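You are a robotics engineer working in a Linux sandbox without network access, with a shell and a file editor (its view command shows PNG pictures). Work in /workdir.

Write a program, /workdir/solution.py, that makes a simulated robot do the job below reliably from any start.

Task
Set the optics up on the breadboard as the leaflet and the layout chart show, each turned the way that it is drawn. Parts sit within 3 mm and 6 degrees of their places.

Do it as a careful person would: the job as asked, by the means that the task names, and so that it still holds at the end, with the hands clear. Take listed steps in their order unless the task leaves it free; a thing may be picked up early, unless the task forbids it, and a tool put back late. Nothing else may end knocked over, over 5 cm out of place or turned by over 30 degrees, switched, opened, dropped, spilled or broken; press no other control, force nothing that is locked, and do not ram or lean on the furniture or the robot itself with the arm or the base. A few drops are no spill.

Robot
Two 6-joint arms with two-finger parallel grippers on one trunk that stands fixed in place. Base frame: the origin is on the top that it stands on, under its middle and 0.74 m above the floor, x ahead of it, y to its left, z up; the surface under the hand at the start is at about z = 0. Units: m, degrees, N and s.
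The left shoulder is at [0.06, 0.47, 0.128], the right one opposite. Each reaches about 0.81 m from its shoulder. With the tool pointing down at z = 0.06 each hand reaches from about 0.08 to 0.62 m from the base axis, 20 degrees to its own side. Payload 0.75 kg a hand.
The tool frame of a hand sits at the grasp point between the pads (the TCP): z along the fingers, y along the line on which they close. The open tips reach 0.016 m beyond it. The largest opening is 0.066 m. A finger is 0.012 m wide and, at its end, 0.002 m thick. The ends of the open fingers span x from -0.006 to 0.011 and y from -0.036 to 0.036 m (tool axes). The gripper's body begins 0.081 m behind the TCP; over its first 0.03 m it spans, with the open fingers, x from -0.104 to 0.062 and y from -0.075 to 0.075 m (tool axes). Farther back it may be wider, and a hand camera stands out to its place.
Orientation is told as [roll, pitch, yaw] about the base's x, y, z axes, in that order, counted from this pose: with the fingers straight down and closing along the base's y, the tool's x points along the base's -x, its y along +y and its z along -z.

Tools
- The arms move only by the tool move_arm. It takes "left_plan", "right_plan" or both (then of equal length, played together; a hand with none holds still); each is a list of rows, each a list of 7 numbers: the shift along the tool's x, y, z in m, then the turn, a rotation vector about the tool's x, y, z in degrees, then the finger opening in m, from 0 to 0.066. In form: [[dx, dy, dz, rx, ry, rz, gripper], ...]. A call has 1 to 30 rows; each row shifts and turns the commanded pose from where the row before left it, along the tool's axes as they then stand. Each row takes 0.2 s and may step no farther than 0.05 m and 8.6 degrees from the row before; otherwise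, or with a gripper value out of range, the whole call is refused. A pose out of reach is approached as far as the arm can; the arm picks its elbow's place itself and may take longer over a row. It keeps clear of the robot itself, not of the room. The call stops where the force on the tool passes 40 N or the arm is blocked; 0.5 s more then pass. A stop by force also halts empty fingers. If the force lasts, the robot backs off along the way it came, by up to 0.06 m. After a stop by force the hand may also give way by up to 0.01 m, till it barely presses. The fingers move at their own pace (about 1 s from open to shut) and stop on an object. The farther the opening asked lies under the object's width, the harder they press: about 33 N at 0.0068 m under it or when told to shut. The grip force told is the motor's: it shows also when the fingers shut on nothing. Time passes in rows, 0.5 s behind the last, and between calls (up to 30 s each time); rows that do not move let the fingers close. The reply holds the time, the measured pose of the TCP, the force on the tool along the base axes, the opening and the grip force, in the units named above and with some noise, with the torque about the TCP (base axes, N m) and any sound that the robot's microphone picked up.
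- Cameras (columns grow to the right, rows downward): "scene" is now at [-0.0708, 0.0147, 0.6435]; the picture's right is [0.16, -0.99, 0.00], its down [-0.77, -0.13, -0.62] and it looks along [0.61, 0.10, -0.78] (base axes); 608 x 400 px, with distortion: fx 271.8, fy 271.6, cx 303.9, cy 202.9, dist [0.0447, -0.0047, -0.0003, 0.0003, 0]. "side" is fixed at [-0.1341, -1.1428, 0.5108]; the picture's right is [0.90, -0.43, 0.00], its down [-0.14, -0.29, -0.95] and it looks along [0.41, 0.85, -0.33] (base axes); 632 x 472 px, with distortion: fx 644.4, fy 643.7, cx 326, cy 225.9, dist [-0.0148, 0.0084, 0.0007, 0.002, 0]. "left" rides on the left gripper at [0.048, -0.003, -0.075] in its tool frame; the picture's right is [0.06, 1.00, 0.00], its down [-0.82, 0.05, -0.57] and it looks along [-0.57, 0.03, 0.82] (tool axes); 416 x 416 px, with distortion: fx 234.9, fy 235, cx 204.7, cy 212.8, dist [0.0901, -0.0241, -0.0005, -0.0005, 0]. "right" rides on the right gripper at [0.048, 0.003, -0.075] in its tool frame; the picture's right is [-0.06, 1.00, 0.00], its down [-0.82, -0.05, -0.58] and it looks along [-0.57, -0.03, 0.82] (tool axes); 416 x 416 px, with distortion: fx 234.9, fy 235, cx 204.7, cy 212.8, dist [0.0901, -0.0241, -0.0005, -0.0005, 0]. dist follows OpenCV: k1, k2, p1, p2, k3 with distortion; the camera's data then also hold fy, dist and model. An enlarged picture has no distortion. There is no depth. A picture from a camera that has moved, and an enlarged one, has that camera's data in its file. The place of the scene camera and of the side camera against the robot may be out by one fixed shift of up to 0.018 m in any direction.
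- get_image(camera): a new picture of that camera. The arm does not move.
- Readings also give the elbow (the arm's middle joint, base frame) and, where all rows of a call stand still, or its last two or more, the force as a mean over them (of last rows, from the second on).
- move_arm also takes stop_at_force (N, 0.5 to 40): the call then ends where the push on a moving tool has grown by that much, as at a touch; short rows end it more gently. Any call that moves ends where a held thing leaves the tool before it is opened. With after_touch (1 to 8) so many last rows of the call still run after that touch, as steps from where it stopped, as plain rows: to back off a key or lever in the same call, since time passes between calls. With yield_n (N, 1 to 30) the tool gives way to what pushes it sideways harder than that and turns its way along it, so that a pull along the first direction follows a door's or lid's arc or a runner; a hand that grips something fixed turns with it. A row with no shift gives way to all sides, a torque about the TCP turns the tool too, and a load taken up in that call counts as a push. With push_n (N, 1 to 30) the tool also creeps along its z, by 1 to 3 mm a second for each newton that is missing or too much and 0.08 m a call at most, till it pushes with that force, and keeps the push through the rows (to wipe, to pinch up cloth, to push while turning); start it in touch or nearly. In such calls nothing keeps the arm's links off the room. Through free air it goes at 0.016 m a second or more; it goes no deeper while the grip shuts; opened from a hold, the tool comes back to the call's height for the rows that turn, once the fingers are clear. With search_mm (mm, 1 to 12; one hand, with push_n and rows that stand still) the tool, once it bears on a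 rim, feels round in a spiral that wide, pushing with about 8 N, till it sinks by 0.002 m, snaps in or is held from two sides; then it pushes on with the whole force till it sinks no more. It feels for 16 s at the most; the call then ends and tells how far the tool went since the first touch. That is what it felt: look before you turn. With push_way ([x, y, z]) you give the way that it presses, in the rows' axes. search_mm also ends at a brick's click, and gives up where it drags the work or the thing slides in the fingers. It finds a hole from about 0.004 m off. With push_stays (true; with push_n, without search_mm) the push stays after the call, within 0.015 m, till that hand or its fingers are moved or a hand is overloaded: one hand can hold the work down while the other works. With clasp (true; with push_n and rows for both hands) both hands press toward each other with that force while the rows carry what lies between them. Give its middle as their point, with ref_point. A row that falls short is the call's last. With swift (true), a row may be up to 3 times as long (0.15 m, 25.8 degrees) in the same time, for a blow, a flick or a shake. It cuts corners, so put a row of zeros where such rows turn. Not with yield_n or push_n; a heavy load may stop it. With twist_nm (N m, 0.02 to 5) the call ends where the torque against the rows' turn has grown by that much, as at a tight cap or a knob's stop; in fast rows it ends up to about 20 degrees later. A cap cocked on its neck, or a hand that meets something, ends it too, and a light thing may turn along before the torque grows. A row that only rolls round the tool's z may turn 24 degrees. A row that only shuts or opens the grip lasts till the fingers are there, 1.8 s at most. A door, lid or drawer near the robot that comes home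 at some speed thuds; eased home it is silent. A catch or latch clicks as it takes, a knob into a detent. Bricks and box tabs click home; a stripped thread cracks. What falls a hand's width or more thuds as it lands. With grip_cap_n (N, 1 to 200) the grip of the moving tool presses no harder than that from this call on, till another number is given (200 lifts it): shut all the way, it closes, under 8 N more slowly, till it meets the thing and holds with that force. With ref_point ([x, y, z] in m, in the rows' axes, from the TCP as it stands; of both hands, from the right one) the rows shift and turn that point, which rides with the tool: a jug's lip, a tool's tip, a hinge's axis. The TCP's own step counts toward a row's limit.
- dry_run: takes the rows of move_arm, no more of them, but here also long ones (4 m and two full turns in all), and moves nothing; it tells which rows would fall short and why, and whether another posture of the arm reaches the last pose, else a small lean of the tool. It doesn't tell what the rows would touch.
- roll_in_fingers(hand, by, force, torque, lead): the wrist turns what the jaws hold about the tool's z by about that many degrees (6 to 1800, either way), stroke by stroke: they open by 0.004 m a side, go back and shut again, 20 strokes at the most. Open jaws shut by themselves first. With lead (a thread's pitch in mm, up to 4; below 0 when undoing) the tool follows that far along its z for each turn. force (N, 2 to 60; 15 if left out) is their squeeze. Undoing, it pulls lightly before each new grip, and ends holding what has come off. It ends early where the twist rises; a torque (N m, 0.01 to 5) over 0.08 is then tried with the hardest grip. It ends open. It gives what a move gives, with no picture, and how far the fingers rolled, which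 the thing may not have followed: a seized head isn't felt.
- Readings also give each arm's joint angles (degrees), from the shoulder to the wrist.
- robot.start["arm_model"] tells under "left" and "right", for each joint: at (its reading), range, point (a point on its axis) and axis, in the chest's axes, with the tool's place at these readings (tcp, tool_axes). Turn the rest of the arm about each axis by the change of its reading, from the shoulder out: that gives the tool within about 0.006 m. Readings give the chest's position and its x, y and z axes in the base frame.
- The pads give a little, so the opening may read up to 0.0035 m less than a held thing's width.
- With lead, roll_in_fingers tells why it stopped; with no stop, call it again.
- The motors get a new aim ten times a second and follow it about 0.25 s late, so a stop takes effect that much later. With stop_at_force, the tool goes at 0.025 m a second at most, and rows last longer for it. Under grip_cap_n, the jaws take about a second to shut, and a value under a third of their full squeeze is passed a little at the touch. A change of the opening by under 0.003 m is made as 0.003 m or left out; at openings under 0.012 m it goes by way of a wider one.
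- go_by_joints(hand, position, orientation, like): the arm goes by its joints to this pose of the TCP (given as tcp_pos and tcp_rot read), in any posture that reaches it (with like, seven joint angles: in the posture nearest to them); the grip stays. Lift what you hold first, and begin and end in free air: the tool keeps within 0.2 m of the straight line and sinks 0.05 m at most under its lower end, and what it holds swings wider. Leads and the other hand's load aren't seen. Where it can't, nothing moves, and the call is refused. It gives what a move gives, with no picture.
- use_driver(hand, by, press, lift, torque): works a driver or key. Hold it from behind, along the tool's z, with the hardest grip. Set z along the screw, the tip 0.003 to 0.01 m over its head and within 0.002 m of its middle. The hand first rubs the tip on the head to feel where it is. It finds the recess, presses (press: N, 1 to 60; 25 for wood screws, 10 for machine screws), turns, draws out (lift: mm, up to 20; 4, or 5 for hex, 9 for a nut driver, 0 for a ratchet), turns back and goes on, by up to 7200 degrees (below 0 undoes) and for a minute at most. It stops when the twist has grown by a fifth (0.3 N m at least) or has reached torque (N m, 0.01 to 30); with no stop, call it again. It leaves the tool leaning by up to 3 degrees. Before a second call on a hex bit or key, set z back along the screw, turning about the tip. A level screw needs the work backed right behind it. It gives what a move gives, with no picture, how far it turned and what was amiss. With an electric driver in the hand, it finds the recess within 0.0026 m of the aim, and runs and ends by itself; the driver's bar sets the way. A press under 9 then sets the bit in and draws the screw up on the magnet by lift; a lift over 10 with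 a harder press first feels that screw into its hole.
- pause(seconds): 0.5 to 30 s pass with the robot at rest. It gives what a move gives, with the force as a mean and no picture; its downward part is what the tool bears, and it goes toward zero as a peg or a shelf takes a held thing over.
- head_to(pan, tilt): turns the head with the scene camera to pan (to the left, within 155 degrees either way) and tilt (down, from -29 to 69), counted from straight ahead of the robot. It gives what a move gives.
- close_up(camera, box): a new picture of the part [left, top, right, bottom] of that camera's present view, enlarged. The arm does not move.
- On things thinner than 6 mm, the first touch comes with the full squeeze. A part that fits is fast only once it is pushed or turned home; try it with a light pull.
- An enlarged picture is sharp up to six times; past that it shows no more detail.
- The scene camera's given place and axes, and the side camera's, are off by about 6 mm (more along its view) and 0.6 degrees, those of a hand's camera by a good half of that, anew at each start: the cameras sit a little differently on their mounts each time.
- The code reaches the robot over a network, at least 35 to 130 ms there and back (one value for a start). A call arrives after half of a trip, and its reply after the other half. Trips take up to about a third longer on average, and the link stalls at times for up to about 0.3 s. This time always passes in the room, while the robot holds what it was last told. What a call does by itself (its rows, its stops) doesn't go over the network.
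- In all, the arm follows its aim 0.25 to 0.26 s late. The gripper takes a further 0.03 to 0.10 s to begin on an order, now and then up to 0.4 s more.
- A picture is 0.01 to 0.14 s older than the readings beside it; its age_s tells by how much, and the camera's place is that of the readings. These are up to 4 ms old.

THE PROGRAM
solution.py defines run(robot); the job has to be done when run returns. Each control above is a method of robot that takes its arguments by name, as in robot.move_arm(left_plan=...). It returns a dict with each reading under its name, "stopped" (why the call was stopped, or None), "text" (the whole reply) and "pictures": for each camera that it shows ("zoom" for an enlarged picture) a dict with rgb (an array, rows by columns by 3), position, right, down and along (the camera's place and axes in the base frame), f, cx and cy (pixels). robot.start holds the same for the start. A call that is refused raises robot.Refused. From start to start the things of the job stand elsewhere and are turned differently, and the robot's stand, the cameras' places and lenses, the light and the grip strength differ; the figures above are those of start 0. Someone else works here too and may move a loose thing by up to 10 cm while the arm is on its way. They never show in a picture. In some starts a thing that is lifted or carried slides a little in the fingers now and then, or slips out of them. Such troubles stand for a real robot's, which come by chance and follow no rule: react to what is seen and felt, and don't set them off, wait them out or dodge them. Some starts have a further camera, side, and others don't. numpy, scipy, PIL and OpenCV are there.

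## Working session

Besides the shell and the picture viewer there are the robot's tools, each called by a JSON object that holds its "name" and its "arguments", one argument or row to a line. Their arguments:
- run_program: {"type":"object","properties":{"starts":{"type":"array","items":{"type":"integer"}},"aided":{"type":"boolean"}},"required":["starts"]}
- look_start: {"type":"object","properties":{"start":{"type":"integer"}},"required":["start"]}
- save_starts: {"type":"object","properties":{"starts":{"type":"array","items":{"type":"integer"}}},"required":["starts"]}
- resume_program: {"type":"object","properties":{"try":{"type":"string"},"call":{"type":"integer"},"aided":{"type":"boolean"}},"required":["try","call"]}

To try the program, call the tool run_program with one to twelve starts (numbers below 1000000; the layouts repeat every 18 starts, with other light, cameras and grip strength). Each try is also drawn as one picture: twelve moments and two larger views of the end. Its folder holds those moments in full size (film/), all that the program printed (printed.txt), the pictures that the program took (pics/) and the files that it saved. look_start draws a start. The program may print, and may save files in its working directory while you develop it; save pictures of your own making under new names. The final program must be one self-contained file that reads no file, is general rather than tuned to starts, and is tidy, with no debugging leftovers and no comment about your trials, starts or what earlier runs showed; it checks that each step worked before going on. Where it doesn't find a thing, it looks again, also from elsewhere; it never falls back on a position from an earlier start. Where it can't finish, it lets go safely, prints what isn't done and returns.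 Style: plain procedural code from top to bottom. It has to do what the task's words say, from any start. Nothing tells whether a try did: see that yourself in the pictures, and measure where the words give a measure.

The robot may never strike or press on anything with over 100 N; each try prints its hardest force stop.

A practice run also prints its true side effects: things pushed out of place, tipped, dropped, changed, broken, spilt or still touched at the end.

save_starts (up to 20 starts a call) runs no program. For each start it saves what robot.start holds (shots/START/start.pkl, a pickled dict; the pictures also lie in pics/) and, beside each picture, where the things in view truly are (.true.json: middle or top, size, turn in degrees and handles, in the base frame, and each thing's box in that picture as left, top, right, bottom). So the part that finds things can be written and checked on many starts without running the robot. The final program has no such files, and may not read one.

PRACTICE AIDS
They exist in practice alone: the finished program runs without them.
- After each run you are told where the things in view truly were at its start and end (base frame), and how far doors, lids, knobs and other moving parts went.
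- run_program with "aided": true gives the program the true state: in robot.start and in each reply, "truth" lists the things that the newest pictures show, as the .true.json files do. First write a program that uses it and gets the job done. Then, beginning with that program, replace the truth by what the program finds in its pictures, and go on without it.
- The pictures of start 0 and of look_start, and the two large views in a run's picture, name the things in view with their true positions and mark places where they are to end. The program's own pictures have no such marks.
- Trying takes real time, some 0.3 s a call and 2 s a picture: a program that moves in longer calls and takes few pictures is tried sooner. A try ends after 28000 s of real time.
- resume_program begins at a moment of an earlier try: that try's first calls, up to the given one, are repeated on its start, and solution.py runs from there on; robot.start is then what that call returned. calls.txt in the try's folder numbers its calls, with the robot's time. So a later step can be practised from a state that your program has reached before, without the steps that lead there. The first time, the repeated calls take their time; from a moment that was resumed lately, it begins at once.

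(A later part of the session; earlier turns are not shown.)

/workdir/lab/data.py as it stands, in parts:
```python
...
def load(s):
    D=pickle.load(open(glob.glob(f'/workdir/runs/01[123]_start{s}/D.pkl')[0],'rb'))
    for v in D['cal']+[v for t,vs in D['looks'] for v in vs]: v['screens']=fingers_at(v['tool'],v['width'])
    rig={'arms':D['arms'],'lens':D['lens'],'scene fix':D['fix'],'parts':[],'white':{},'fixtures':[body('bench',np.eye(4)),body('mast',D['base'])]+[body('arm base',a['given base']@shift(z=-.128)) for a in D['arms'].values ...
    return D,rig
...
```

View /tmp/m.png

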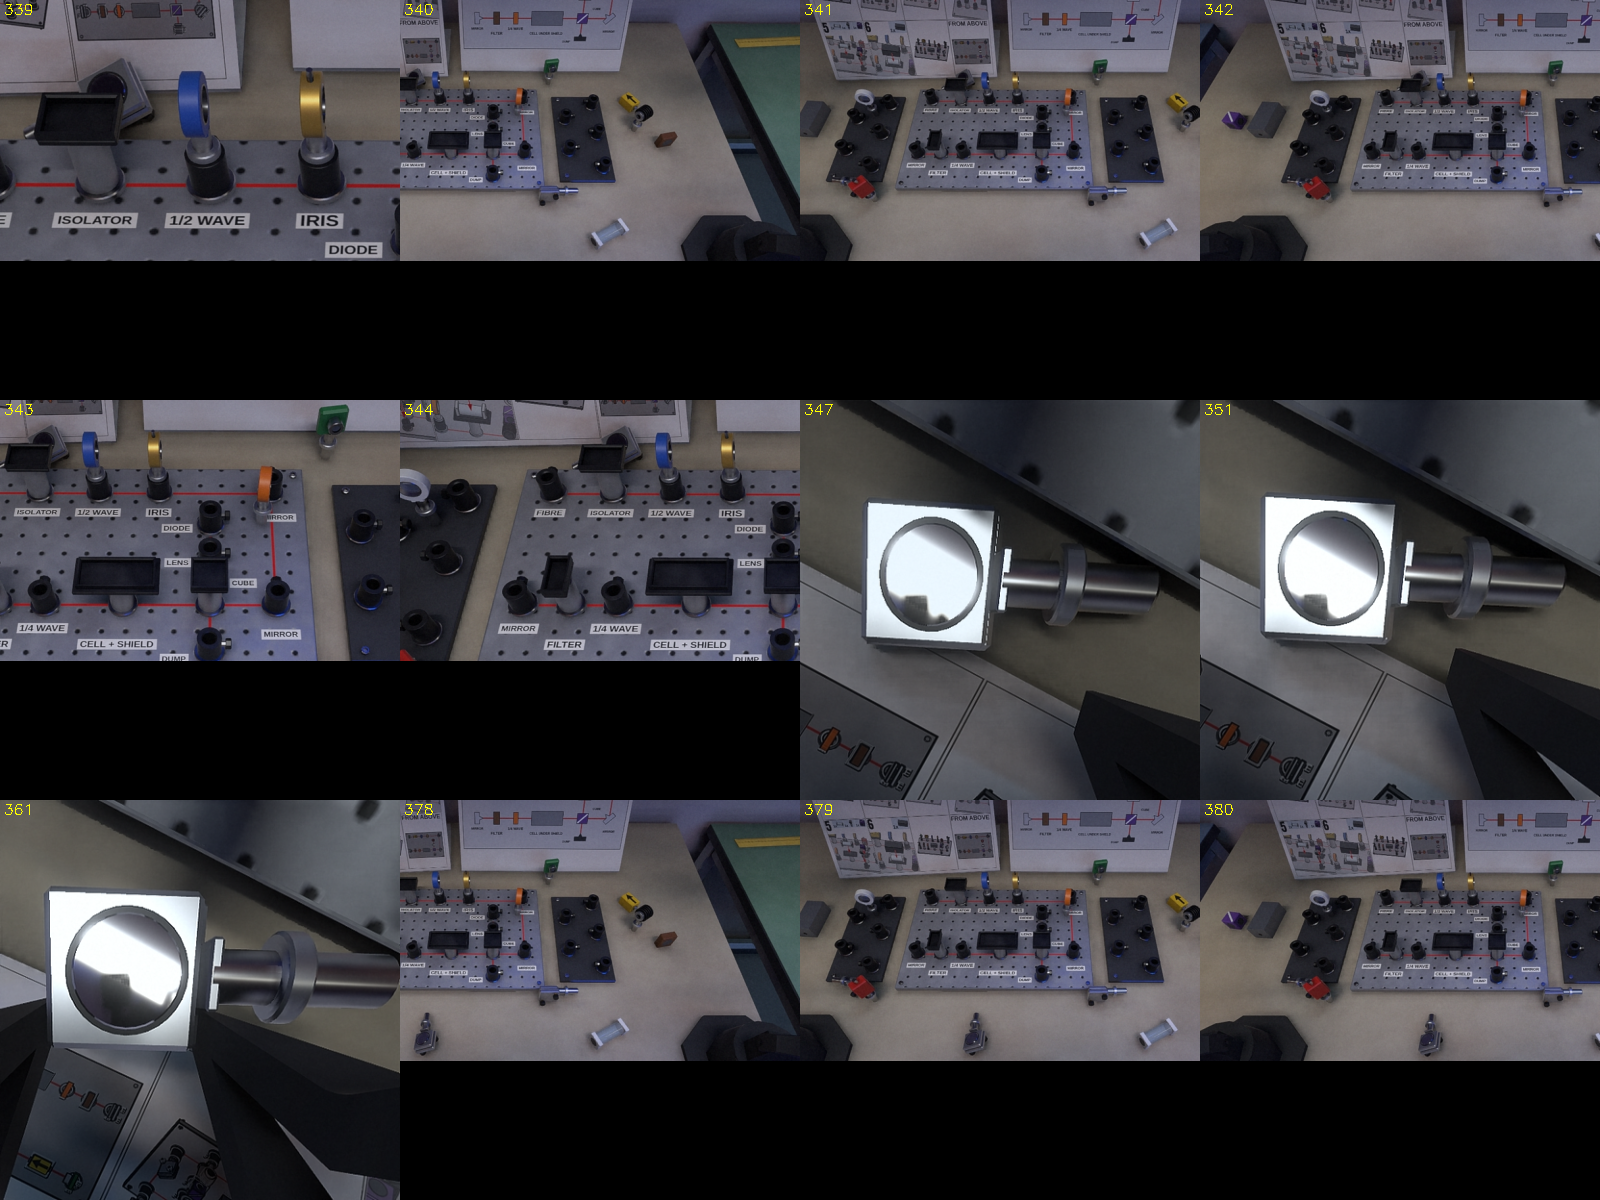

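```bash
cd /workdir; cat src/i_plan.py; cat lab/t1.py; ls runs/040_start312/snap* | tr '\n' ' '
```

```text
from h_survey import *


# ------------------------------------------------------------------------------------------------- planning

STAND_BACK, LIFT = 0.055, 0.035


def head_pinches(kind):
    X, Y, Z = np.eye(3)
    slanted = [(degrees, spin('x', np.radians(degrees)) @ Y) for degrees in (0, 22, -22, 45, -45)]
    if kind in RINGS:
        return [((x, 0, 62), line, 37.1, abs(x) / 12 + abs(degrees) / 90)
                for x in (0, 3, -3) for degrees, line in slanted] + [((0, y, 62), X, 11.8, 2) for y in (-15, 15)]
    if kind == 'beam dump':
        return [((-1, 0, 62), line, 30.8, abs(degrees) / 90) for degrees, line in slanted] + [
            ((0.5, 0, 62), X, 32.7, 0.7)]
    if kind == 'fibre collimator':
        return [((0, 0, z), Y, 34, 0) for z in (62, 68)] + [((0, y, 74), X, 12, 0.8) for y in (-12, 12)]
    if kind == 'photodiode':
        return [((x, 0, z), Y, 30, (x != -2) / 5) for x in (-2, -6, 2) for z in (62, 70)] + [
            ((-2, y, 77), X, 20, 0.6) for y in (-9, 0, 9)]
    return [((-10, 0, z), Y, 38, abs(z - 66) / 30) for z in (56, 64, 72)] + [
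        pinch for side in (1, -1) for pinch in (((-6.35, -side * 14, 62 + side * 13), X, 16.5, 0.7),
                                                ((-11.5, side * 12, 62 + side * 12), X, 27.5, 1.2),
                                                ((-10, side * 14, 62), Z, 40, 0.5))]


def pinches(kind):
    """Where a part may be pinched: the middle between the pads, the line of closing, the width, and a cost."""
    if kind in POSTED:
        lines = spin('z', np.radians(np.arange(0, 180, 15)))[..., 0]
        return (head_pinches(kind) + [((0, 0, 34), line, 12.4, 1) for line in lines[::2]]
                + [((0, 0, 11), line, 12.4, 3) for line in lines])
    if kind == 'vapour cell':
        lines = spin('x', np.radians(np.arange(0, 180, 30)))[..., 1]
        return [((x, 0, 14), line, 24.9, abs(x) / 15 + abs(line[1] * line[2])) for x in (0, 18, -18) for line in lines]
    size = {'isolator': (46, 26, 26), 'splitter cube': (30, 30, 30), 'filter': (16, 36, 36),
            'shield': (82.8, 40.6, 32.6)}[kind]
    costs, axes = {'isolator': (1, 0, 0), 'filter': (0.6, 0, 0)}.get(kind, (0, 0, 0)), np.eye(3)
    return [((0, 0, size[2] / 2) + share * size[j] * axes[j], axes[i], size[i], costs[i] + (j == 0) / 9 + extra)
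            for share, extra in ((0.22, 0), (-0.22, 0), (0.4, 1.5), (-0.4, 1.5))
            for i in range(3) for j in range(3) if j != i and size[i] < 55]


@lru_cache(None)
def grasps_of(kind):
    """Poses of the tool in a part's frame, each with the width between the pads and a cost."""
    around, flip, depth = lattice(np.arange(0, 360, 15), (0, 180), (3, 7)).T
    ways = turn('x', 90) @ turn('y', around) @ turn('z', flip) @ shift(z=depth * MM) @ shift(*-FINGERTIP)
    middle, line, width, cost = [np.array(column, float) for column in zip(*pinches(kind))]
    tools = stack((shift(*middle.T * MM) @ heading(line))[:, None] @ ways)
    widths, costs = np.repeat(width * MM, len(ways)), np.add.outer(cost, (depth < 5) * 0.15).ravel()
    part = [body(kind, np.eye(4))]
    shut = clearances(hand_points(tools, widths), BALLS[:, 3], part)[:, 0] > -0.0012
    coming = np.min([clearances(hand_points(tools @ shift(z=-back), widths + 0.008), BALLS[:, 3], part)[:, 0]
                     for back in (0, 0.008, 0.016, 0.024, 0.035)], axis=0) > 0.002
    tools, widths, costs = tools[shut & coming], widths[shut & coming], costs[shut & coming]
    if kind in POSTED:
        foot = circle('z', (0, 0, 4), 14, 8) * MM
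        costs += [0.6 * shadowed(model_of(kind), foot, eye).all() for eye in carry(tools, HAND_CAMERA)]
    return tools, widths, costs


def seat_depth(kind, T):
    """How deep a part at T sits in a holder or a tray, or over the cell."""
    seats = [seat_pose(kind, x, y, 0) for x, y, *_ in HOLDERS] if kind in POSTED else [
        goal['T'] for goal in GOALS if goal['kind'] == kind]
    if T[2, 2] < 0.98 or length(np.array(seats)[:, :3, 3] - T[:3, 3]).min() > 0.009:
        return 0.0
    return MM * (COLLAR if kind in POSTED else 28 if kind == 'shield' else 5)


def way_out(kind, T, things):
    """Shifts that take a part off its place: straight up, or first sideways from under something."""
    depth = seat_depth(kind, T)
    if depth or (kind in POSTED and upright(T)):
        return np.array([[0, 0, (depth + LIFT) / 2], [0, 0, depth + LIFT]])
    reach, angle, rise = lattice((0.008, 0.016, 0.026, 0.04), np.radians(np.arange(0, 360, 20)), (0.003, 0.012)).T
    first = np.r_[[[0, 0, 0.012]], np.c_[reach * np.cos(angle), reach * np.sin(angle), rise]]
    last = first * (1, 1, 0) + (0, 0, LIFT + 0.025)
    shares = np.linspace(0.2, 1, 5)[:, None, None]
    shifts = np.r_[shares * first, first + shares * (last - first)]
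    points = carry(T, outline_of(kind)) + shifts.reshape(-1, 1, 3)
    room = clearances(points, 0, things).min(1).reshape(len(shifts), -1)
    bases = [thing['T'][:2, 3] for thing in things if thing['kind'] == 'arm base']
    from_base = cdist((carry(T, model_of(kind)['centre']) + last)[:, :2], bases).min(1).clip(None, 0.19)
    best = ((0.002 - room).clip(0).sum(0) + 0.15 * length(first[:, :2]) - 0.14 * from_base).argmin()
    return np.array([first[best], last[best]])


def hand_room(tools, opening, things):
    """For each pose of the tool: the gap that the hand leaves to each thing as it comes along its fingers."""
    return np.min([clearances(hand_points(tools @ shift(z=-back), opening), BALLS[:, 3], things) - 0.06 * back
                   for back in (0, 0.01, 0.025, STAND_BACK)], axis=0)


def lifting_room(tools, widths, way, things):
    """The same as it shuts on a part and takes it this way out."""
    lifted = [clearances(hand_points(shift(*step) @ tools, widths), BALLS[:, 3], things) - 0.06 * length(step)
              for step in (0 * way[0], way[0] / 2, way[0], way.mean(0), way[1])]
    return np.min([*lifted, clearances(hand_points(tools, widths, FINGER_EDGES), 0, things)], axis=0)


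def holder_rests(rig, part, goal):
    """Poses in the free holders, other than those that wait for a part of this kind in a later step."""
    taken = [other['T'][:2, 3] for other in known_parts(rig, part) if seat_depth(other['kind'], other['T'])]
    taken += [other['T'][:2, 3] for other in GOALS if other['kind'] == part['kind'] and other is not goal]
    return np.concatenate([seat_pose(part['kind'], x, y, np.arange(0, 360, 20)) for x, y, *_ in HOLDERS
                           if all(length(place - (x * MM, y * MM)) > 0.01 for place in taken)])


def flat_rests(rig, part, ways):
    """Poses with these ways up at the roomiest level spots across the table."""
    spots = lattice(spread(0.24, 0.01), spread(0.5, 0.01))
    compact = part['kind'] in ('isolator', 'splitter cube', 'filter')
    rim = np.r_[circle('z', 0, 0.045 if compact else 0.09, 8), [[0, 0, 0]]]
    level = plate_height(spots[:, None] + rim[:, :2])
    points = np.c_[spots, level.max(1) + 0.04][:, None] + rim
    room = clearances(points, 0, surroundings(rig, part))[:, :-1].min(1) * (np.ptp(level, axis=1) == 0)
    room -= 0.05 * np.abs(spots[:, 0] + 0.05)
    zones = np.digitize(spots[:, 1], (-0.25, -0.05, 0.05, 0.25)) * 2 + (spots[:, 0] > -0.14)
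    best = [np.where(zones == zone, room, -1).argmax() for zone in np.unique(zones)]
    places = np.array([[*spots[i], level[i, 0]] for i in best if room[i] > 0.008]).reshape(-1, 3)
    return stack(shift(*places.T)[:, None] @ rested(part['kind'], ways, np.arange(0, 360, 30)))


def reach_costs(rig, poses, tools):
    """What it costs each arm to hold a part at each pose with each grasp, judged by tilt and by the joints' limits."""
    steep = -poses[:, 2, :3] @ tools[:, :3, 2].T
    i, j = np.nonzero(steep > 0.48)
    costs = np.full((len(poses), len(HANDS), len(tools)), np.inf, 'f4')
    for side, arm in enumerate(rig['arms'].values()):
        q = joints_for(arm, poses[i] @ tools[j])
        spare = np.minimum(q - LOWEST, HIGHEST - q).min(1)
        tilt = 1.5 * (1 - steep[i, j]) + 6 * (0.7 - steep[i, j]).clip(0)
        costs[i, side, j] = np.where(spare > 0.03, (1 - spare / 0.3).clip(0) ** 2 + shakiness(q) + tilt, np.inf)
    return costs


def crowding(rig, part, T, tools, widths, costs):
    """Adds to the costs of one pose what its surroundings mean for each grasp; tells which part would have to go."""
    things, kind = surroundings(rig, part), part['kind']
    j = np.flatnonzero(np.isfinite(costs).any(0))
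    way, at = way_out(kind, T, things), T @ tools[j]
    room = np.minimum(hand_room(at, widths[j] + 0.008, things), lifting_room(at, widths[j], way, things))
    if T is not part['T']:
        own = clearances(carry(shift(z=np.array([0, 0.02, 0.04, 0.06])) @ T, outline_of(kind)), 0, things).min(0)
        beneath = [thing['kind'] == 'bench' or (thing['kind'], kind) == ('vapour cell', 'shield') for thing in things]
        room = np.minimum(room, np.where(beneath + [True], FAR, own))
    toll = np.array([np.inf if 'mark' not in thing else 30 if installed(thing) else 6 for thing in things] + [np.inf])
    care = np.array([0.012 if thing['kind'] in POSTED and upright(thing['T']) else 0.007 for thing in things] + [0.005])
    extra = np.where(room < 0.0012, toll, 2.5 * (1 - room / care).clip(0) ** 2).sum(1)
    for side, arm in enumerate(rig['arms'].values()):
        q = joints_for(arm, np.array([at, at @ shift(z=-STAND_BACK), shift(*way[1]) @ at]))
        guard = guard_room(q, widths[j] + 0.008).min(0)
        shunned = sum(2.5 * np.exp(-length(gap(tool, at) / np.repeat((0.02, 0.5), 3)) ** 2) for tool in arm['failures'])
        strain = 2 * (1 - guard / 0.02).clip(0) ** 2 + 1.5 * shakiness(q).max(0)
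        costs[side, j] += np.where(reachable(q).all(0) & (guard > -0.012), extra + shunned + strain, np.inf)
    return {grasp: things[least] for grasp, least, gaps in zip(j, room.argmin(1), room)
            if gaps[least] < 0.0012 and least < len(things)}


def cheapest_chain(costs, tolls, ends, first):
    """The cheapest chain of (hold, pose) from the first holds to one of the ends, and its cost."""
    to_go = np.where(ends, tolls, np.inf)
    for _ in range(4):
        holding = (costs + to_go[:, None]).min(0)
        to_go = np.where(ends, tolls, tolls + (costs + holding).min(1))
    chain, total = [], (first + holding).min()
    while np.isfinite(total) and not (chain and ends[chain[-1][1]]):
        hold = ((costs[chain[-1][1]] if chain else first) + holding).argmin()
        chain.append((hold, (costs[:, hold] + to_go).argmin()))
    return chain, total


def stations_of(chain):
    """Each (hold, pose) at which a chain picks the part up or sets it down."""
    return [(hold, i) for (hold, after), (_, before) in zip(chain, [(None, 0), *chain]) for i in (before, after)]


def may_pinch(rig, arm, tool, width):
    """Whether the robot would go through the poses of a pinch, with a margin toward the arm's base."""
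    inward = unit((arm['base'][:3, 3] - tool[:3, 3]) * (1, 1, 0))
    tools = [tool @ shift(z=-STAND_BACK), shift(*0.003 * inward - (0, 0, 0.004)) @ tool, shift(z=LIFT) @ tool]
    return robot_agrees(rig, arm, np.array(tools), width + 0.008)


def plan(rig, part, goal, holder=None):
    """The next move that takes a part toward its goal or, without a goal, to a place out of the way.

    A move names the arm, its grasp and where it sets the part down, and a part that has to go first, if any.
    The holder is the arm that has the part already, if one has.
    """
    kind, arms, (tools, widths, grasp_costs) = part['kind'], [*rig['arms'].values()], grasps_of(part['kind'])
    if holder:
        tools, widths = np.r_[[inverse(holder['grip'])], tools], np.r_[holder['width'], widths]
        grasp_costs = np.r_[0, grasp_costs]
    ways, jammed = resting_ways(kind), bool(holder) and holder['setbacks'] > 1
    targets = twins(kind, goal['T']) if goal else np.zeros((0, 4, 4))
    rests = holder_rests(rig, part, goal) if kind in POSTED else flat_rests(rig, part, ways[:1])
    others = flat_rests(rig, part, ways[(ways[:, 2] > -0.5 - (kind not in POSTED)) & ((ways[:, 2] < 1) | jammed)])
    poses = np.r_[[part['T']], targets, rests, others]
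    group = np.repeat([0, 1, 2, 3], [1, len(targets), len(rests), len(others)])
    aside = (np.abs(poses[:, :2, 3]) > (0.18, 0.24)).any(1) & (cdist(poses[:, :2, 3], rig['busy']).min(1) > 0.16)
    ends, tolls = group == 1 if goal else aside & (group == 2), np.array([np.inf, 2, 2, 3])[group]
    costs = np.full((len(poses), len(arms), len(tools)), np.inf, 'f4')
    flat, blockers = costs.reshape(len(poses), -1), {0: {}}
    if holder:
        costs[0, [*HANDS].index(holder['hand']), 0] = 0
    else:
        costs[0] = reach_costs(rig, poses[:1], tools)[0] + grasp_costs / 2
        blockers[0] = crowding(rig, part, part['T'], tools, widths, costs[0])
    for widest, enough in ((1, 4.5), (2, 9), (3, 0)):
        costs[group == widest] = reach_costs(rig, poses[group == widest], tools) + grasp_costs / 2
        costs[group == widest, :, 0] += 12 * (jammed and widest <= 1 + (kind in POSTED))
        while True:
            chain, total = cheapest_chain(flat, tolls, ends, flat[0])
            stations = [(*divmod(hold, len(tools)), i) for hold, i in stations_of(chain)][bool(holder):]
            unchecked = {i for _, _, i in stations} - set(blockers)
            for i in unchecked:
                blockers[i] = crowding(rig, part, poses[i], tools, widths, costs[i])
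            refused = [(i, side, j) for side, j, i in stations
                       if not unchecked and not may_pinch(rig, arms[side], poses[i] @ tools[j], widths[j])]
            for entry in refused:
                costs[entry] = np.inf
            if not unchecked and not refused:
                break
        if total < enough:
            break
    if not chain:
        return dict(cost=np.inf, part=part, blocker=None)
    side, j = divmod(chain[0][0], len(tools))
    blocker = next((blockers[i][k] for _, k, i in stations if k in blockers[i]), None)
    return dict(cost=total, part=part, goal=goal, arm=arms[side], grasp=tools[j], width=widths[j],
                T=poses[chain[0][1]], blocker=blocker, moves=len(chain))


def pick_cost(rig, part):
    """What the easiest grasp of a part costs where it lies."""
    tools, widths, grasp_costs = grasps_of(part['kind'])
    costs = reach_costs(rig, part['T'][None], tools)[0] + grasp_costs / 2
    crowding(rig, part, part['T'], tools, widths, costs)
    return costs.min()


def next_move(rig, goal):
    """The best move toward the goal or, if another part is in the way or would get shut in, a move for that one."""
    parts = [part for part in known_parts(rig) if part['kind'] == goal['kind'] and not installed(part)]
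    if not parts:
        raise Mishap(f"no {goal['kind']} is in sight")
    move = min((plan(rig, part, goal) for part in parts), key=lambda move: move['cost'])
    rig['busy'] = [goal['T'][:2, 3], middle_of(move['part'])[:2]]
    later = dict(rig, parts=[*rig['parts'], body(goal['kind'], goal['T'], mark=None)])
    for part in known_parts(rig, move['part']):
        close = length(middle_of(part) - goal['T'][:3, 3]) < 0.13 and not installed(part)
        if close and not move['blocker'] and pick_cost(later, part) > pick_cost(rig, part) + 1.5:
            move['blocker'] = part
    for _ in range(3):
        if move['blocker']:
            rig['busy'].append(middle_of(move['blocker'])[:2])
            move = plan(rig, move['blocker'], None)
    return move


def push_ways(rig, part):
    """Level shifts for which a part has room and that leave it easier to pinch or more in the open, the best first."""
    reach, angle = lattice((0.02, 0.035, 0.055), np.radians(np.arange(0, 360, 20))).T
    shifts, things = np.c_[reach * np.cos(angle), reach * np.sin(angle), 0 * reach], surroundings(rig, part)
    points = carry(shift(z=0.002) @ part['T'], outline_of(part['kind']))
    room = np.min([clearances(points + share * shifts[:, None], 0, things).min(1) for share in (0.25, 0.5, 0.75, 1)], 0)
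    free = room > min(0, clearances(points[None], 0, things).min()) - 0.003
    on_table = (np.abs(middle_of(part) + shifts)[:, :2] < TABLE - 0.04).all(1)
    shifts = np.r_[[[0, 0, 0]], shifts[free & on_table]]
    rest = dict(rig, parts=known_parts(rig, part))
    costs = [min(30, pick_cost(rest, dict(part, T=shift(*step) @ part['T']))) for step in shifts]
    headroom = clearances((middle_of(part) + shifts + (0, 0, 0.05))[:, None], 0, things)[:, :-1].min(1)
    costs = costs + 30 * length(shifts) - 100 * headroom
    return shifts[np.argsort(costs)[:(costs < costs[0]).sum()]]


def tools_behind(part, way):
    """Poses of the shut fingers, at all slants, just behind a part that is to be pushed this way."""
    ways, backs = directions(80), np.arange(0.006, 0.056, 0.002)
    slants = stack(heading(-ways[ways[:, 2] > 0.55])[:, None] @ turn('z', np.arange(0, 360, 30))) @ shift(*-FINGERTIP)
    targets = np.outer((0.036, 0.058), (0, 0, 1)) if part['kind'] in POSTED else part['model']['centre'][None]
    found = []
    for target in carry(part['T'], targets) - (0, 0, 0.002):
        left = slants
        for back in backs:
            tools = shift(*target - back * way) @ left
            coming = np.array([tools @ shift(z=-away) for away in (0, 0.012, 0.03, STAND_BACK)])
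            clear = clearances(hand_points(stack(coming), 0), BALLS[:, 3], [part])[:, 0].reshape(4, -1).min(0) > 0.003
            found.append(tools[clear])
            left = left[~clear]
            if len(left) < len(slants) / 2:
                break
    return np.concatenate(found)


def plan_push(rig, part):
    """An arm, a pose of its shut fingers behind the part, and a shift with which they push it to a better place."""
    for step in push_ways(rig, part):
        tools, step = tools_behind(part, unit(step)), step + 0.004 * unit(step)
        room = np.min([hand_room(shift(*share * step) @ tools, 0, surroundings(rig, part)).min(1)
                       for share in (0, 0.25, 0.5, 0.75, 1)], 0)
        for i in np.argsort(-room)[:(room > 0.002).sum()]:
            ends = np.array([tools[i], shift(*step) @ tools[i]])
            for arm in rig['arms'].values():
                stations = np.r_[ends[:1] @ shift(z=-STAND_BACK), ends, ends[1:] @ shift(z=-STAND_BACK)]
                q = joints_for(arm, stations)
                if reachable(q).all() and guard_room(q, 0).min() > -0.006 and robot_agrees(rig, arm, stations, 0):
                    return arm, tools[i], step
    lose(part, part['T'])
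    raise Mishap(f"there is no way to move the {part['kind']}")
import sys,pickle,time
from harness import *
import harness
harness.log=lambda *a:None
from j_act import *
import i_plan
rig=fat(pickle.load(open(sys.argv[1],'rb')))
lim=float(sys.argv[3]) if len(sys.argv)>3 else 0
def ag(rig,arm,tools,o):
    g=guard_room(joints_for(arm,tools),o).min();print('   agree?',arm['hand'],round(g*1e3,1));return g>lim
i_plan.robot_agrees=ag
part=[p for p in rig['parts'] if p['kind'].startswith(sys.argv[2])][0]
goal=[g for g in open_goals(rig) if g['kind']==part['kind']][0]
print(part['T'].round(3)*1e3)
tools,widths,gc=grasps_of(part['kind'])
c=reach_costs(rig,part['T'][None],tools)[0]+gc/2
print('finite',np.isfinite(c).sum(1));bl=crowding(rig,part,part['T'],tools,widths,c);print('finite',np.isfinite(c).sum(1))
for side,arm in enumerate(rig['arms'].values()):
  for j in np.argsort(c[side])[:25]:
    if np.isfinite(c[side,j]):
        t=part['T']@tools[j];q=joints_for(arm,t)
        print(arm['hand'],j,f'{c[side,j]:.1f} w{widths[j]*1e3:.0f}',carry(tools[j],FINGERTIP)*1e3,tools[j][:3,2].round(2)*100,'tilt',np.degrees(np.arccos(-t[2,2])).round(),'guard',(guard_room(q,widths[j]+.008)*1e3).round(),bl.get(j,{}).get('kind'))
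m=plan(rig,part,goal);print(m['cost'],m.get('moves'),m['blocker'] and m['blocker']['kind'])
runs/040_start312/snap1001.pkl runs/040_start312/snap1088.pkl runs/040_start312/snap1132.pkl runs/040_start312/snap1178.pkl runs/040_start312/snap1219.pkl runs/040_start312/snap1260.pkl runs/040_start312/snap135.pkl runs/040_start312/snap183.pkl runs/040_start312/snap203.pkl runs/040_start312/snap270.pkl runs/040_start312/snap317.pkl runs/040_start312/snap338.pkl runs/040_start312/snap404.pkl runs/040_start312/snap448.pkl runs/040_start312/snap491.pkl runs/040_start312/snap534.pkl runs/040_start312/snap577.pkl runs/040_start312/snap623.pkl runs/040_start312/snap713.pkl runs/040_start312/snap775.pkl runs/040_start312/snap818.pkl runs/040_start312/snap863.pkl runs/040_start312/snap894.pkl runs/040_start312/snap980.pkl 
```

```bash
cd /workdir; sed -n 1,330p src/j_act.py
```

```text
from i_plan import *


# ------------------------------------------------------------------------------------- picking and placing

def look_again(rig, arm, part):
    """Finds a resting part in the picture of the hand that hovers near it, or gives it up as lost."""
    others = known_things(rig, part)
    view = hand_view(rig, arm, middle_of(part), 0.06)
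    seen = refine(rig, part, view, others, 0.003)
    seen = orient(rig, polish(rig, seen, view, others, 12 if seen['share'] < 0.6 else 0), [view], others)
    spot = middle_of(part)[None, :2]
    lose(part, part['T'])
    if seen['share'] < 0.45:
        fits = search(rig, view, [part['kind']], spot, 0.03, True)
        seen = by_score([seen, *[thing for thing in fits if stands_free(thing, others)]])[0]
    TRACE('look', view, seen, others)
    if not convincing(seen):
        raise Mishap(f"the {part['kind']} is not where it was")
    regain(part, seen['T'])
    return view


def held_pose(arm):
    return tool_now(arm) @ arm['grip']


def fit_held(rig, arm, views, slide, doubt):
    """Fits the held part, beginning with this slide from its last grip; doubt is in millimetres and degrees."""
    grip = shift(*FINGERTIP) @ nudge(np.array(slide, float)) @ shift(*-FINGERTIP) @ arm['grip']
    from_tips = np.kron(np.eye(2), grip[:3, :3])
    from_tips[:3, 3:] = np.cross(np.eye(3), FINGERTIP - grip[:3, 3]).T @ grip[:3, :3]
    stiffness = from_tips.T @ np.diag(4 / (doubt * np.r_[[MM] * 3, np.radians([1] * 3)]) ** 2) @ from_tips
    T = views[0]['tool'] @ grip
    reaches = np.geomspace(0.002 * pixels_per_metre(views[0], carry(views[0]['tool'], FINGERTIP)), 1.7, 9)
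    thing = fit(dict(arm['held'], T=T), views, [], reaches, (T, stiffness))
    verdicts = [judge(rig, thing, view, []) for view in views]
    moved = inverse(views[0]['tool']) @ thing['T'] @ inverse(arm['grip'])
    return dict(verdicts[0], score=sum(verdict['score'] for verdict in verdicts),
                slide=gap(shift(*FINGERTIP), moved @ shift(*FINGERTIP)))


def measure_grip(rig, arm, views):
    """Finds how the part sits between the fingers: as before, unless the pictures clearly show that it has slid.

    Tells whether they show it well enough.
    """
    check_held(rig, arm)
    loose, roll = np.array([3, 1, 3, 4, 8, 4]), arm['grip'][:3, 0]
    steady = fit_held(rig, arm, views, [0] * 6, np.full(6, 0.4))
    turns = lattice(spread(0.09, 0.09), spread(0.18, 0.09)) if len(views) > 1 else np.zeros((1, 2))
    slid = by_score(fit_held(rig, arm, views, [0, 0, 0, *(a * roll + (0, b, 0))], loose) for a, b in turns)[0]
    if slid['share'] < 0.8 * arm['clearest']:
        slides = lattice(spread(0.008, 0.004), (0,), (-0.001, 0.004, 0.009), (0,), spread(0.36, 0.18), (0,))
        slid = by_score([slid, *[fit_held(rig, arm, views, slide, loose) for slide in slides]])[0]
        slid = by_score([slid, fit_held(rig, arm, views, slid['slide'], loose)])[0]
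    seen = slid if slid['score'] > steady['score'] + 5 else steady
    TRACE('grip', views, seen, [], gap(arm['grip'], inverse(views[0]['tool']) @ seen['T']), gap(seen['T'], slid['T']), round(slid['score'] - steady['score']))
    if seen['share'] > 0.35:
        arm.update(grip=inverse(views[0]['tool']) @ seen['T'], clearest=max(seen['share'], 0.55))
    return seen['share'] > 0.35


def bench_drift(rig, view, point, hidden_by):
    """The small shift by which the bench near a point shows elsewhere than the arm's calibration expects."""
    about = np.eye(6)
    about[:3, 3:] = np.cross(np.eye(3), point).T
    stiffness = about.T @ np.diag(4 / np.r_[0.002, 0.002, 0.001, np.radians([0.2] * 3)] ** 2) @ about
    reaches = np.geomspace(0.003 * pixels_per_metre(view, point), 2, 6)
    bench = fit(body('bench', np.eye(4)), [view], hidden_by, reaches, (np.eye(4), stiffness))
    drift = carry(bench['T'], point) - point
    TRACE('bench', view, bench, hidden_by, np.r_[drift, 0, 0, 0])
    return shift(*drift * (bench['share'] > 0.2))


def check_held(rig, arm):
    """Gives the held part up as lost if the fingers are empty or have only caught another piece of it where it fell."""
    part, low = arm['held'], arm_room(rig, arm, arm['q'][None])[1][0] < 0.05
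    if arm['width'] < (arm['pinch'] - 0.004 if low else 0.004):
        lose(part, held_pose(arm))
        arm.update(held=None, opening=arm['pinch'])
        if low:
            let_go(rig, arm, part, arm['pinch'])
        raise Mishap(f"the {part['kind']} has slipped out of the fingers")


def guarded(arm, tool, opening, width):
    """The opening or, where the robot would hold the hand back from its body, one nearer to the part's width."""
    return min(opening, max(width + 0.008, opening + 2 * guard_room(joints_for(arm, tool), opening)))


def safe_opening(rig, arm, part, tool, width):
    """The opening that leaves the most room, to the part on the inside and to all else on the outside."""
    margins = np.array([0.011, 0.009, 0.007, 0.0055, 0.004, 0.003])
    openings = np.minimum(width + 2 * margins, WIDEST)
    room = hand_room(np.repeat([tool], len(margins), axis=0), openings, surroundings(rig, part))
    return guarded(arm, tool, openings[np.exp(-np.c_[room + 0.0015, margins] / 0.002).sum(1).argmin()], width)


def let_go(rig, arm, part, width):
    """Eases the arm, opens the fingers and draws them back."""
    here = tool_now(arm)
    send(rig, arm, [aim_for(arm['q'], arm['q'])])
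    arm['held'] = None
    set_fingers(rig, arm, safe_opening(rig, arm, part, here, width))
    glide(rig, arm, here @ shift(z=-STAND_BACK))


def widen(rig, arm):
    """Opens the fingers fully, to clear the camera's view, if there is room for that."""
    if clearances(hand_points(tool_now(arm)[None], WIDEST), BALLS[:, 3], surroundings(rig)).min() > 0.004:
        set_fingers(rig, arm, guarded(arm, tool_now(arm), WIDEST, arm['width']))


def approach(rig, arm, part, grasp, width):
    """Brings the open fingers round the part, with a look at it before each stretch. Returns the tool's target."""
    expected, hover = part['T'], part['T'] @ grasp @ shift(z=-STAND_BACK)
    if guarded(arm, hover, WIDEST, width) != arm['opening']:
        set_fingers(rig, arm, guarded(arm, hover, WIDEST, width))
    travel(rig, arm, joints_for(arm, hover), part['T'] @ grasp)
    for back, sideways, upward in ((0.03, 0.0025, 0.005), (0, 0.0013, 0.002)):
        look_again(rig, arm, part)
        if mismatch(part['kind'], expected, part['T']) > 0.007:
            raise Mishap(f"the {part['kind']} has moved")
        target = part['T'] @ grasp @ shift(z=-back)
        if back:
            set_fingers(rig, arm, safe_opening(rig, arm, part, part['T'] @ grasp, width))
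        arm['attempt'] = part['T'] @ grasp
        glide(rig, arm, target)
        TRACE('glide', gap(target, tool_now(arm)))
        settle(rig, arm, FINGERTIP, carry(target, FINGERTIP), sideways, upward)
    TRACE('settled', gap(target, tool_now(arm)))
    if length(carry(target, FINGERTIP) - carry(tool_now(arm), FINGERTIP)) > 0.0045:
        raise Mishap(f"the fingers did not get to the {part['kind']}")
    return target


def pick(rig, move):
    part, arm = move['part'], move['arm']
    park(rig, other_arm(rig, arm['hand']))
    target = approach(rig, arm, part, move['grasp'], move['width'])
    set_fingers(rig, arm, 0)
    TRACE('shut', round(arm['width'] - move['width'], 4))
    if not -0.005 < arm['width'] - move['width'] < 0.003:
        let_go(rig, arm, part, max(arm['width'], move['width']))
        raise Mishap(f"the fingers missed the {part['kind']}")
    here = tool_now(arm)
    off_centre = carry(inverse(here), carry(target, FINGERTIP))[1]
    arm.update(held=part, grip=shift(y=-off_centre) @ inverse(here) @ part['T'], goal=move['goal'],
               pinch=arm['width'], clearest=0.55, setbacks=0)
    for step in way_out(part['kind'], part['T'], surroundings(rig, part)):
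        glide(rig, arm, shift(*step) @ here)
    measure_grip(rig, arm, [hand_view(rig, arm, carry(held_pose(arm), part['model']['centre']), 0.055)])
    arm['attempt'] = None


def sight_seat(rig, arm, T, depth):
    """Measures where exactly the seat is, from over it, and the grip, with the hand camera and the scene camera."""
    part, mouth = dict(arm['held'], T=held_pose(arm)), T[:3, 3] + (0, 0, depth)
    view = hand_view(rig, arm, (middle_of(part) + mouth) / 2, 0.07)
    drift = bench_drift(rig, view, mouth, [part, *known_parts(rig, arm['held'])]) if depth else np.eye(4)
    afar = scene_view(rig, middle_of(part), 0.06)
    screens = [*view['screens'], body('palm', view['tool']), *known_things(rig, arm['held'])]
    TRACE('afar', afar, mouth, screens, part)
    measure_grip(rig, arm, [view, dict(afar, T=drift @ afar['T'], screens=screens)])
    return drift @ T


def sink(rig, arm, mouth, beyond, slack):
    """Lowers the held part's foot by the shoulder, and steers it by the wrist, till it is so far below the mouth."""
    pushed = 0.0
    for _ in range(16):
        height = held_pose(arm)[2, 3] - mouth[2]
        turns, aside, radius = fine_turns(arm, arm['grip'][:3, 3], mouth)
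        TRACE('sink', round(height * 1e3, 1), round(aside * 1e3, 1), np.degrees(turns[1:]).round(2).tolist(), round(pushed * 1e3))
        strain = (arm['aim'] - aim_for(arm['q'], arm['q']))[1]
        if height < -beyond or pushed > 0.016 or strain > np.radians(1.8):
            break
        on_course = aside < slack + 0.2 * max(height, 0)
        step = max(0.0035, height - 0.003) * (on_course and pushed < 0.009)
        pushed += (height < 0.002) * max(step, 0.0015)
        trim(rig, arm, step / radius, 0.7 * turns[1:] * (aside > slack / 2))
    return height < -beyond


def sits_home(rig, arm, seat):
    """Whether the held part shows down in its seat, and has not given way between the fingers instead."""
    view = hand_view(rig, arm, carry(held_pose(arm), arm['held']['model']['centre']), 0.055)
    shown = measure_grip(rig, arm, [dict(view, screens=[*view['screens'], *known_things(rig, arm['held'])])])
    miss = gap(seat, held_pose(arm))
    TRACE('home', shown, miss)
    return shown and length(miss[:3]) < 0.006 and length(miss[3:5]) < np.radians(8)


def seat_part(rig, arm, T, depth):
    """Takes the held part from over its seat into it. Tells whether it got there."""
    seat = sight_seat(rig, arm, T, depth)
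    rim = 0.005 if arm['held']['kind'] == 'shield' and depth else depth
    for height in sorted({depth + 0.009, rim + 0.009}, reverse=True):
        glide(rig, arm, shift(z=height) @ seat @ inverse(arm['grip']))
        TRACE('glide', gap(shift(z=height) @ seat, held_pose(arm)))
    if not depth:
        sink(rig, arm, seat[:3, 3], -0.0015, 0.004)
        return True
    seat = sight_seat(rig, arm, T, depth)
    if not sink(rig, arm, seat[:3, 3] + (0, 0, rim), 0.003, 0.001):
        return False
    if held_pose(arm)[2, 3] - seat[2, 3] > 0.004:
        glide(rig, arm, shift(z=-0.001) @ seat @ inverse(arm['grip']), 0.008)
        TRACE('down', gap(seat, held_pose(arm)))
    for _ in range(3):
        if held_pose(arm)[2, 3] - seat[2, 3] > 0.002:
            trim(rig, arm, np.radians(0.4), (0, 0))
    return held_pose(arm)[2, 3] - seat[2, 3] < 0.0035 and sits_home(rig, arm, seat)


def measure_seated(rig, arm, part, seat, view):
    """Measures a part against the bench, in the hand's view of it and in the scene camera's."""
    back, others = inverse(bench_drift(rig, view, middle_of(part), known_parts(rig))), known_things(rig, part)
    park(rig, arm)
    views = [dict(view, T=back @ view['T']), scene_view(rig, middle_of(part), 0.06)]
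    seated, seen = [judge_resting(rig, fit(dict(part, T=T), views, others, (4, 3, 2, 2, 1.5), near(T, 0.003, 2, 3)),
                                  views, others) for T in (seat, back @ part['T'])]
    part['T'] = (seen if seen['score'] > seated['score'] + 5 else seated)['T']


def place(rig, arm, T):
    part = arm['held']
    depth = seat_depth(part['kind'], T)
    tool = T @ inverse(arm['grip'])
    travel(rig, arm, joints_for(arm, shift(z=depth + LIFT) @ tool), tool)
    arm['attempt'] = tool
    for _ in range(3):
        if seat_part(rig, arm, T, depth):
            break
        glide(rig, arm, shift(z=depth + 0.025 + T[2, 3] - held_pose(arm)[2, 3]) @ tool_now(arm))
    else:
        raise Mishap(f"the {part['kind']} does not go in")
    part.update(T=T, mark=None)
    let_go(rig, arm, part, arm['width'] + 0.001)
    widen(rig, arm)
    view = look_again(rig, arm, part)
    arm['attempt'] = None
    TRACE('handsaw', gap(T, part['T']))
    if depth:
        measure_seated(rig, arm, part, T, view)
    TRACE('placed', gap(T, part['T']))


def leave_anywhere(rig, arm):
    """Sets the held part down just as it hangs, on a roomy spot of the table."""
    part, tool = arm['held'], tool_now(arm)
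    spots = lattice(spread(0.24, 0.02), spread(0.54, 0.02))
    tools = shift(*(spots - tool[:2, 3]).T, -arm_room(rig, arm, arm['q'][None])[1][0]) @ tool
    over, down = [joints_for(arm, shift(z=height) @ tools) for height in (0.025, 0)]
    room = arm_room(rig, arm, over)[0] - 0.01 * length(spots)
    best = np.where(reachable(over) & reachable(down), room, -1).argmax()
    travel(rig, arm, over[best])
    glide(rig, arm, tools[best])
    lose(part, held_pose(arm))
    let_go(rig, arm, part, arm['width'] + 0.001)


def put_back(rig, arm):
    """Leaves a part that does not come away where it was picked up."""
    part = arm['held']
    if arm['setbacks'] < 4:
        glide(rig, arm, part['T'] @ inverse(arm['grip']))
    arm['failures'].append(tool_now(arm))
    lose(part, part['T'])
    let_go(rig, arm, part, arm['width'] + 0.001)


def set_down(rig, arm):
    """Sets the part in the hand down at its goal, or on the way there, or anywhere if neither can be done."""
    check_held(rig, arm)
    if arm['setbacks'] > 1 and length(gap(arm['held']['T'], held_pose(arm))[:3]) < 0.028:
        return put_back(rig, arm)
    move = plan(rig, arm['held'], arm['goal'], arm)
    if move['cost'] == np.inf or arm['setbacks'] > 3:
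        return leave_anywhere(rig, arm)
    TRACE('carry', move)
    return place(rig, arm, move['T'])


def push_clear(rig, part):
    """Pushes a part that cannot be pinched where it lies into the open, and finds it again."""
    arm, tool, step = plan_push(rig, part)
    TRACE('push', part['kind'], arm['hand'], step * 1e3)
    park(rig, other_arm(rig, arm['hand']))
    set_fingers(rig, arm, 0)
    travel(rig, arm, joints_for(arm, tool @ shift(z=-STAND_BACK)))
    lose(part, shift(*step) @ part['T'])
    for back in (0.02, 0):
        glide(rig, arm, tool @ shift(z=-back))
        settle(rig, arm, FINGERTIP, carry(tool @ shift(z=-back), FINGERTIP), 0.002, 0.003)
    glide(rig, arm, shift(*step) @ tool, 0.005)
    glide(rig, arm, shift(*step - 0.004 * unit(step)) @ tool)
    glide(rig, arm, tool_now(arm) @ shift(z=-STAND_BACK))
    park(rig, arm)
    examine(rig, body(part['kind'], part['last'], score=0))


# ------------------------------------------------------------------------------------------------- the job

def get_bearings(rig):
    """Finds the board and the fixtures, and learns where the hands truly are."""
    fold_arms(rig)
    find_board(rig)
    view = table_map(rig)
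    rig['white']['scene'] = white_level([view])
    find_easels(rig, view)
    for hand, arm in rig['arms'].items():
        rig['white'][hand] = white_level(calibrate(rig, arm))
        park(rig, arm)
    error = np.mean([arm['base'][:2, 3] - arm['given base'][:2, 3] for arm in rig['arms'].values()], axis=0)
    for thing in rig['fixtures']:
        if thing['kind'] in ('mast', 'arm base'):
            thing['T'] = shift(*error) @ thing['T']
    rig['parts'] = [body(goal['kind'], None, mark=None) for goal in GOALS]
    survey(rig, view)


def empty_hands(rig):
    for arm in rig['arms'].values():
        if arm['held']:
            arm['setbacks'] += 1
            note(rig, rig['robot'].pause(seconds=1))
            set_down(rig, arm)
```

```bash
cd /workdir; grep -n -i "easel\|SHEET" src/*.py; python - <<'E'
import json,glob
for f in sorted(glob.glob('shots/6/pics/*.true.json')+glob.glob('shots/6/*.true.json')):
    j=json.load(open(f))
    js=j if isinstance(j,list) else j.get('things',j)
    for t in js:
        if 'leaf' in str(t.get('name')) or 'chart' in str(t.get('name')): print(f,t)
E
sed -n '/def find_easels/,$p' src/g_find.py; cat lab/harness.py | head -80
```

```text
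src/c_models.py:24:# How far a sheet stands out in front of its easel (m).
src/c_models.py:25:SHEET = 0.006
src/c_models.py:121:    if kind == 'easel':
src/g_find.py:382:def find_easels(rig, view):
src/g_find.py:383:    """Adds the two stands with the leaflet and the chart, which show as bright sheets, to the fixtures."""
src/g_find.py:401:        easel = fit(body('easel', guesses[best]), [view], rig['fixtures'][:1], (12, 8, 4, 2), prior)
src/g_find.py:402:        rig['fixtures'].append(dict(easel, T=easel['T'] @ shift(-SHEET)))
src/j_act.py:312:    find_easels(rig, view)
shots/6/pics/000_left.true.json {'name': 'layout chart', 'centre': [0.669, -0.125, 0.133], 'size': [0.42, 0.193, 0.265], 'yaw': -90.0, 'tilt': 0, 'foot_top_z': [0.0, 0.265], 'box': [-14, 250, 196, 431]}
shots/6/pics/000_right.true.json {'name': 'layout chart', 'centre': [0.669, -0.125, 0.133], 'size': [0.42, 0.193, 0.265], 'yaw': -90.0, 'tilt': 0, 'foot_top_z': [0.0, 0.265], 'box': [131, 250, 421, 431]}
shots/6/pics/000_scene.true.json {'name': 'layout chart', 'centre': [0.669, -0.125, 0.133], 'size': [0.42, 0.193, 0.265], 'yaw': -90.0, 'tilt': 0, 'foot_top_z': [0.0, 0.265], 'box': [285, 76, 404, 170]}
shots/6/pics/000_side.true.json {'name': 'layout chart', 'centre': [0.669, -0.125, 0.133], 'size': [0.42, 0.193, 0.265], 'yaw': -90.0, 'tilt': 0, 'foot_top_z': [0.0, 0.265], 'box': [196, 87, 330, 233]}
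def find_easels(rig, view):
    """Adds the two stands with the leaflet and the chart, which show as bright sheets, to the fixtures."""
    lens, base = rig['lens'], rig['fixtures'][1]['T']
    bright = cv2.GaussianBlur(np.log(lens['rgb'].min(2) + 10.0), (0, 0), 1)
    along = np.linspace(0.05, 0.95, 12)
    rim = np.r_[np.c_[0 * along, 2 * along - 1], np.c_[0 * along, 2 * along - 1],
                np.c_[along, 0 * along + 1], np.c_[along, 0 * along - 1]]
    inward = np.repeat([(0.03, 0), (0.03, 0), (0, -0.035), (0, 0.035)], len(along), axis=0)
    inner, outer = [(rim + side * inward) @ [(0.16, 0, 0.265), (0, 0.21, 0)] for side in (1, -1)]
    x, y, facing = lattice(np.arange(0.38, 0.68, 0.006), spread(0.48, 0.008), spread(16, 2)).T
    guesses, scores = base @ shift(x, y) @ turn('z', facing), []
    for some in np.array_split(guesses, 20):
        a, b = [sample(bright, project(lens, carry(some, points))) for points in (inner, outer)]
        scores.append((a - b).clip(-0.3, 0.3).sum(1) + 0.3 * a.sum(1))
    scores = np.concatenate(scores)
    for _ in range(2):
        best = scores.argmax()
        scores[np.abs(y - y[best]) < 0.36] = -np.inf
        prior = near(guesses[best], 0.01, 0.05, 3, 0.0002)
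        easel = fit(body('easel', guesses[best]), [view], rig['fixtures'][:1], (12, 8, 4, 2), prior)
        rig['fixtures'].append(dict(easel, T=easel['T'] @ shift(-SHEET)))
"""dev only: logging proxy, traces, snapshots"""
import sys,time,pickle,os,builtins,traceback,json; sys.path.insert(0,'/workdir/src')
import numpy as np, cv2
np.set_printoptions(linewidth=200,suppress=True,precision=1)
S=dict(calls=0,t=0,n=0,t0=time.time(),log=None,rig=None)
def log(*a):
    if S['log'] is None: S['log']=open('log.txt','w')
    print(f"[{S['calls']} {time.time()-S['t0']:.0f}s]",*a,file=S['log'],flush=True)
def mm(g): return np.r_[g[:3]*1e3,np.degrees(g[3:])]
class Proxy:
    def __init__(s,r): s.r=r;s.start=r.start;s.Refused=r.Refused
    def __getattr__(s,name):
        f=getattr(s.r,name)
        def call(**k):
            S['calls']+=1
            try: out=f(**k)
            except s.r.Refused as e:
                S['calls']-=1;log('REFUSED',name,e);raise
            S['last']=out
            odd=[l for l in out['text'].split('\n') if not l.startswith(('time_s','left_','right_','chest','head pan')) and l.strip() and 'joints allow' not in l and not l.startswith('stops so far')]
            if name not in('get_image','close_up','dry_run') and (out['stopped'] or odd):
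                key=' '.join(odd)[:300]
                if out['stopped'] or key!=S.get('odd'): log('TEXT',name,out['stopped'],key)
                S['odd']=key
            return out
        return call
def slim(x):
    if isinstance(x,dict): return {k:slim(v) for k,v in x.items() if k not in('model','slopes','robot')}
    if isinstance(x,list): return [slim(v) for v in x]
    return x
def fat(x):
    import c_models
    if isinstance(x,dict):
        for v in list(x.values()): fat(v)
        if 'kind' in x: x['model']=c_models.model_of(x['kind'])
    if isinstance(x,list):
        for v in x: fat(v)
    return x
def SNAP(rig):
    pickle.dump(slim(rig),open(f"snap{S['calls']}.pkl",'wb'));log('SNAP')
def TRACE(what,*a):
    import e_vision as V
    if what in('look','grip','bench','exam'):
        views,thing,others=a[:3];S['n']+=1;views=views if isinstance(views,list) else [views];imgs=[]
        for view in views:
            img=view['rgb'].copy();k=V.visible_edges(thing,view,list(others))
            for u,v in np.round(V.project(view,V.carry(thing['T'],thing['model']['edges']['at'][k]))).astype(int): img[v:v+1,u:u+1]=(0,255,0)
            imgs.append(img)
        h=max(i.shape[0] for i in imgs);img=np.hstack([np.pad(i,((0,h-i.shape[0]),(0,0),(0,0))) for i in imgs])
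        os.makedirs('dbg',exist_ok=True);name=f"dbg/{S['calls']:04d}_{what}"
        cv2.imwrite(name+'.jpg',img[...,::-1],[cv2.IMWRITE_JPEG_QUALITY,92])
        pack=lambda view:{**{k:v for k,v in view.items() if k not in('rgb','bench','covered')},'png':cv2.imencode('.png',view['rgb'])[1],'screens':[dict(kind=o['kind'],T=o['T']) for o in view['screens']]}
        pickle.dump(slim(dict(views=[pack(v) for v in views],thing={k:v for k,v in thing.items() if k!='views'},others=[dict(kind=o['kind'],T=o['T']) for o in others],extra=list(a[3:]))),open(name+'.pkl','wb'))
        log(what,thing['kind'],f"share {thing['share']:.2f} score {thing.get('score',0):.0f}",*[mm(x) if np.ndim(x) else x for x in a[3:]])
    elif what=='trouble':
        if type(a[0]).__name__ not in('Mishap','Refused'): log('PRINT BUG',traceback.format_exc())
    elif what=='afar':
        view,mouth,screens,part=a;hid=[s for s in screens if s['kind']!='bench']+[part]
        about=np.eye(6);about[:3,3:]=np.cross(np.eye(3),mouth).T
        st=about.T@np.diag(4/np.r_[.002,.002,.001,np.radians([.2]*3)]**2)@about
        b=V.fit(V.body('bench',np.eye(4)),[view],hid,np.geomspace(5,1.5,6),(np.eye(4),st));log('afar',f"{b['share']:.2f}",(V.carry(b['T'],mouth)-mouth)*1e3)
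    elif what in('move','carry'):
        m=a[0];p=m['part'];t=lambda T:round(np.degrees(np.arccos(np.clip(-(T@m['grasp'])[2,2],-1,1))))
        log(what.upper(),p['kind'],m['arm']['hand'],f"cost {m['cost']:.1f}/{m['moves']} w{m['width']*1e3:.0f} tilt {t(p['T'])}>{t(m['T'])} from",p['T'][:3,3]*1e3,f"up{p['T'][2,2]:.2f} to",m['T'][:3,3]*1e3,f"up{m['T'][2,2]:.2f}")
    else: log(what,*[mm(x) if isinstance(x,np.ndarray) and x.shape==(6,) else x for x in a])
builtins.TRACE,builtins.SNAP=TRACE,SNAP
def tee():
    p=builtins.print
    def pr(*a,**k):
        if 'file' not in k: log('PRINT',*a)
        p(*a,**k)
    builtins.print=pr

def restore(robot,path):
    import collections;rig=fat(pickle.load(open(path,'rb')));rig['tries']=collections.Counter(rig['tries']);rig['robot']=Proxy(robot);S['calls']=int(path.split('snap')[-1][:-4]);return rig

def RAW(arm,before,aims,pace):
    with open('raw.pkl','ab') as f: pickle.dump((S['calls'],arm['hand'],before,np.array(aims),arm['q'],pace,arm['held']['kind'] if arm['held'] else None),f)
    if time.time()-S['t0']>S.get('limit',9000): raise SystemError('watchdog')
builtins.RAW=RAW
```

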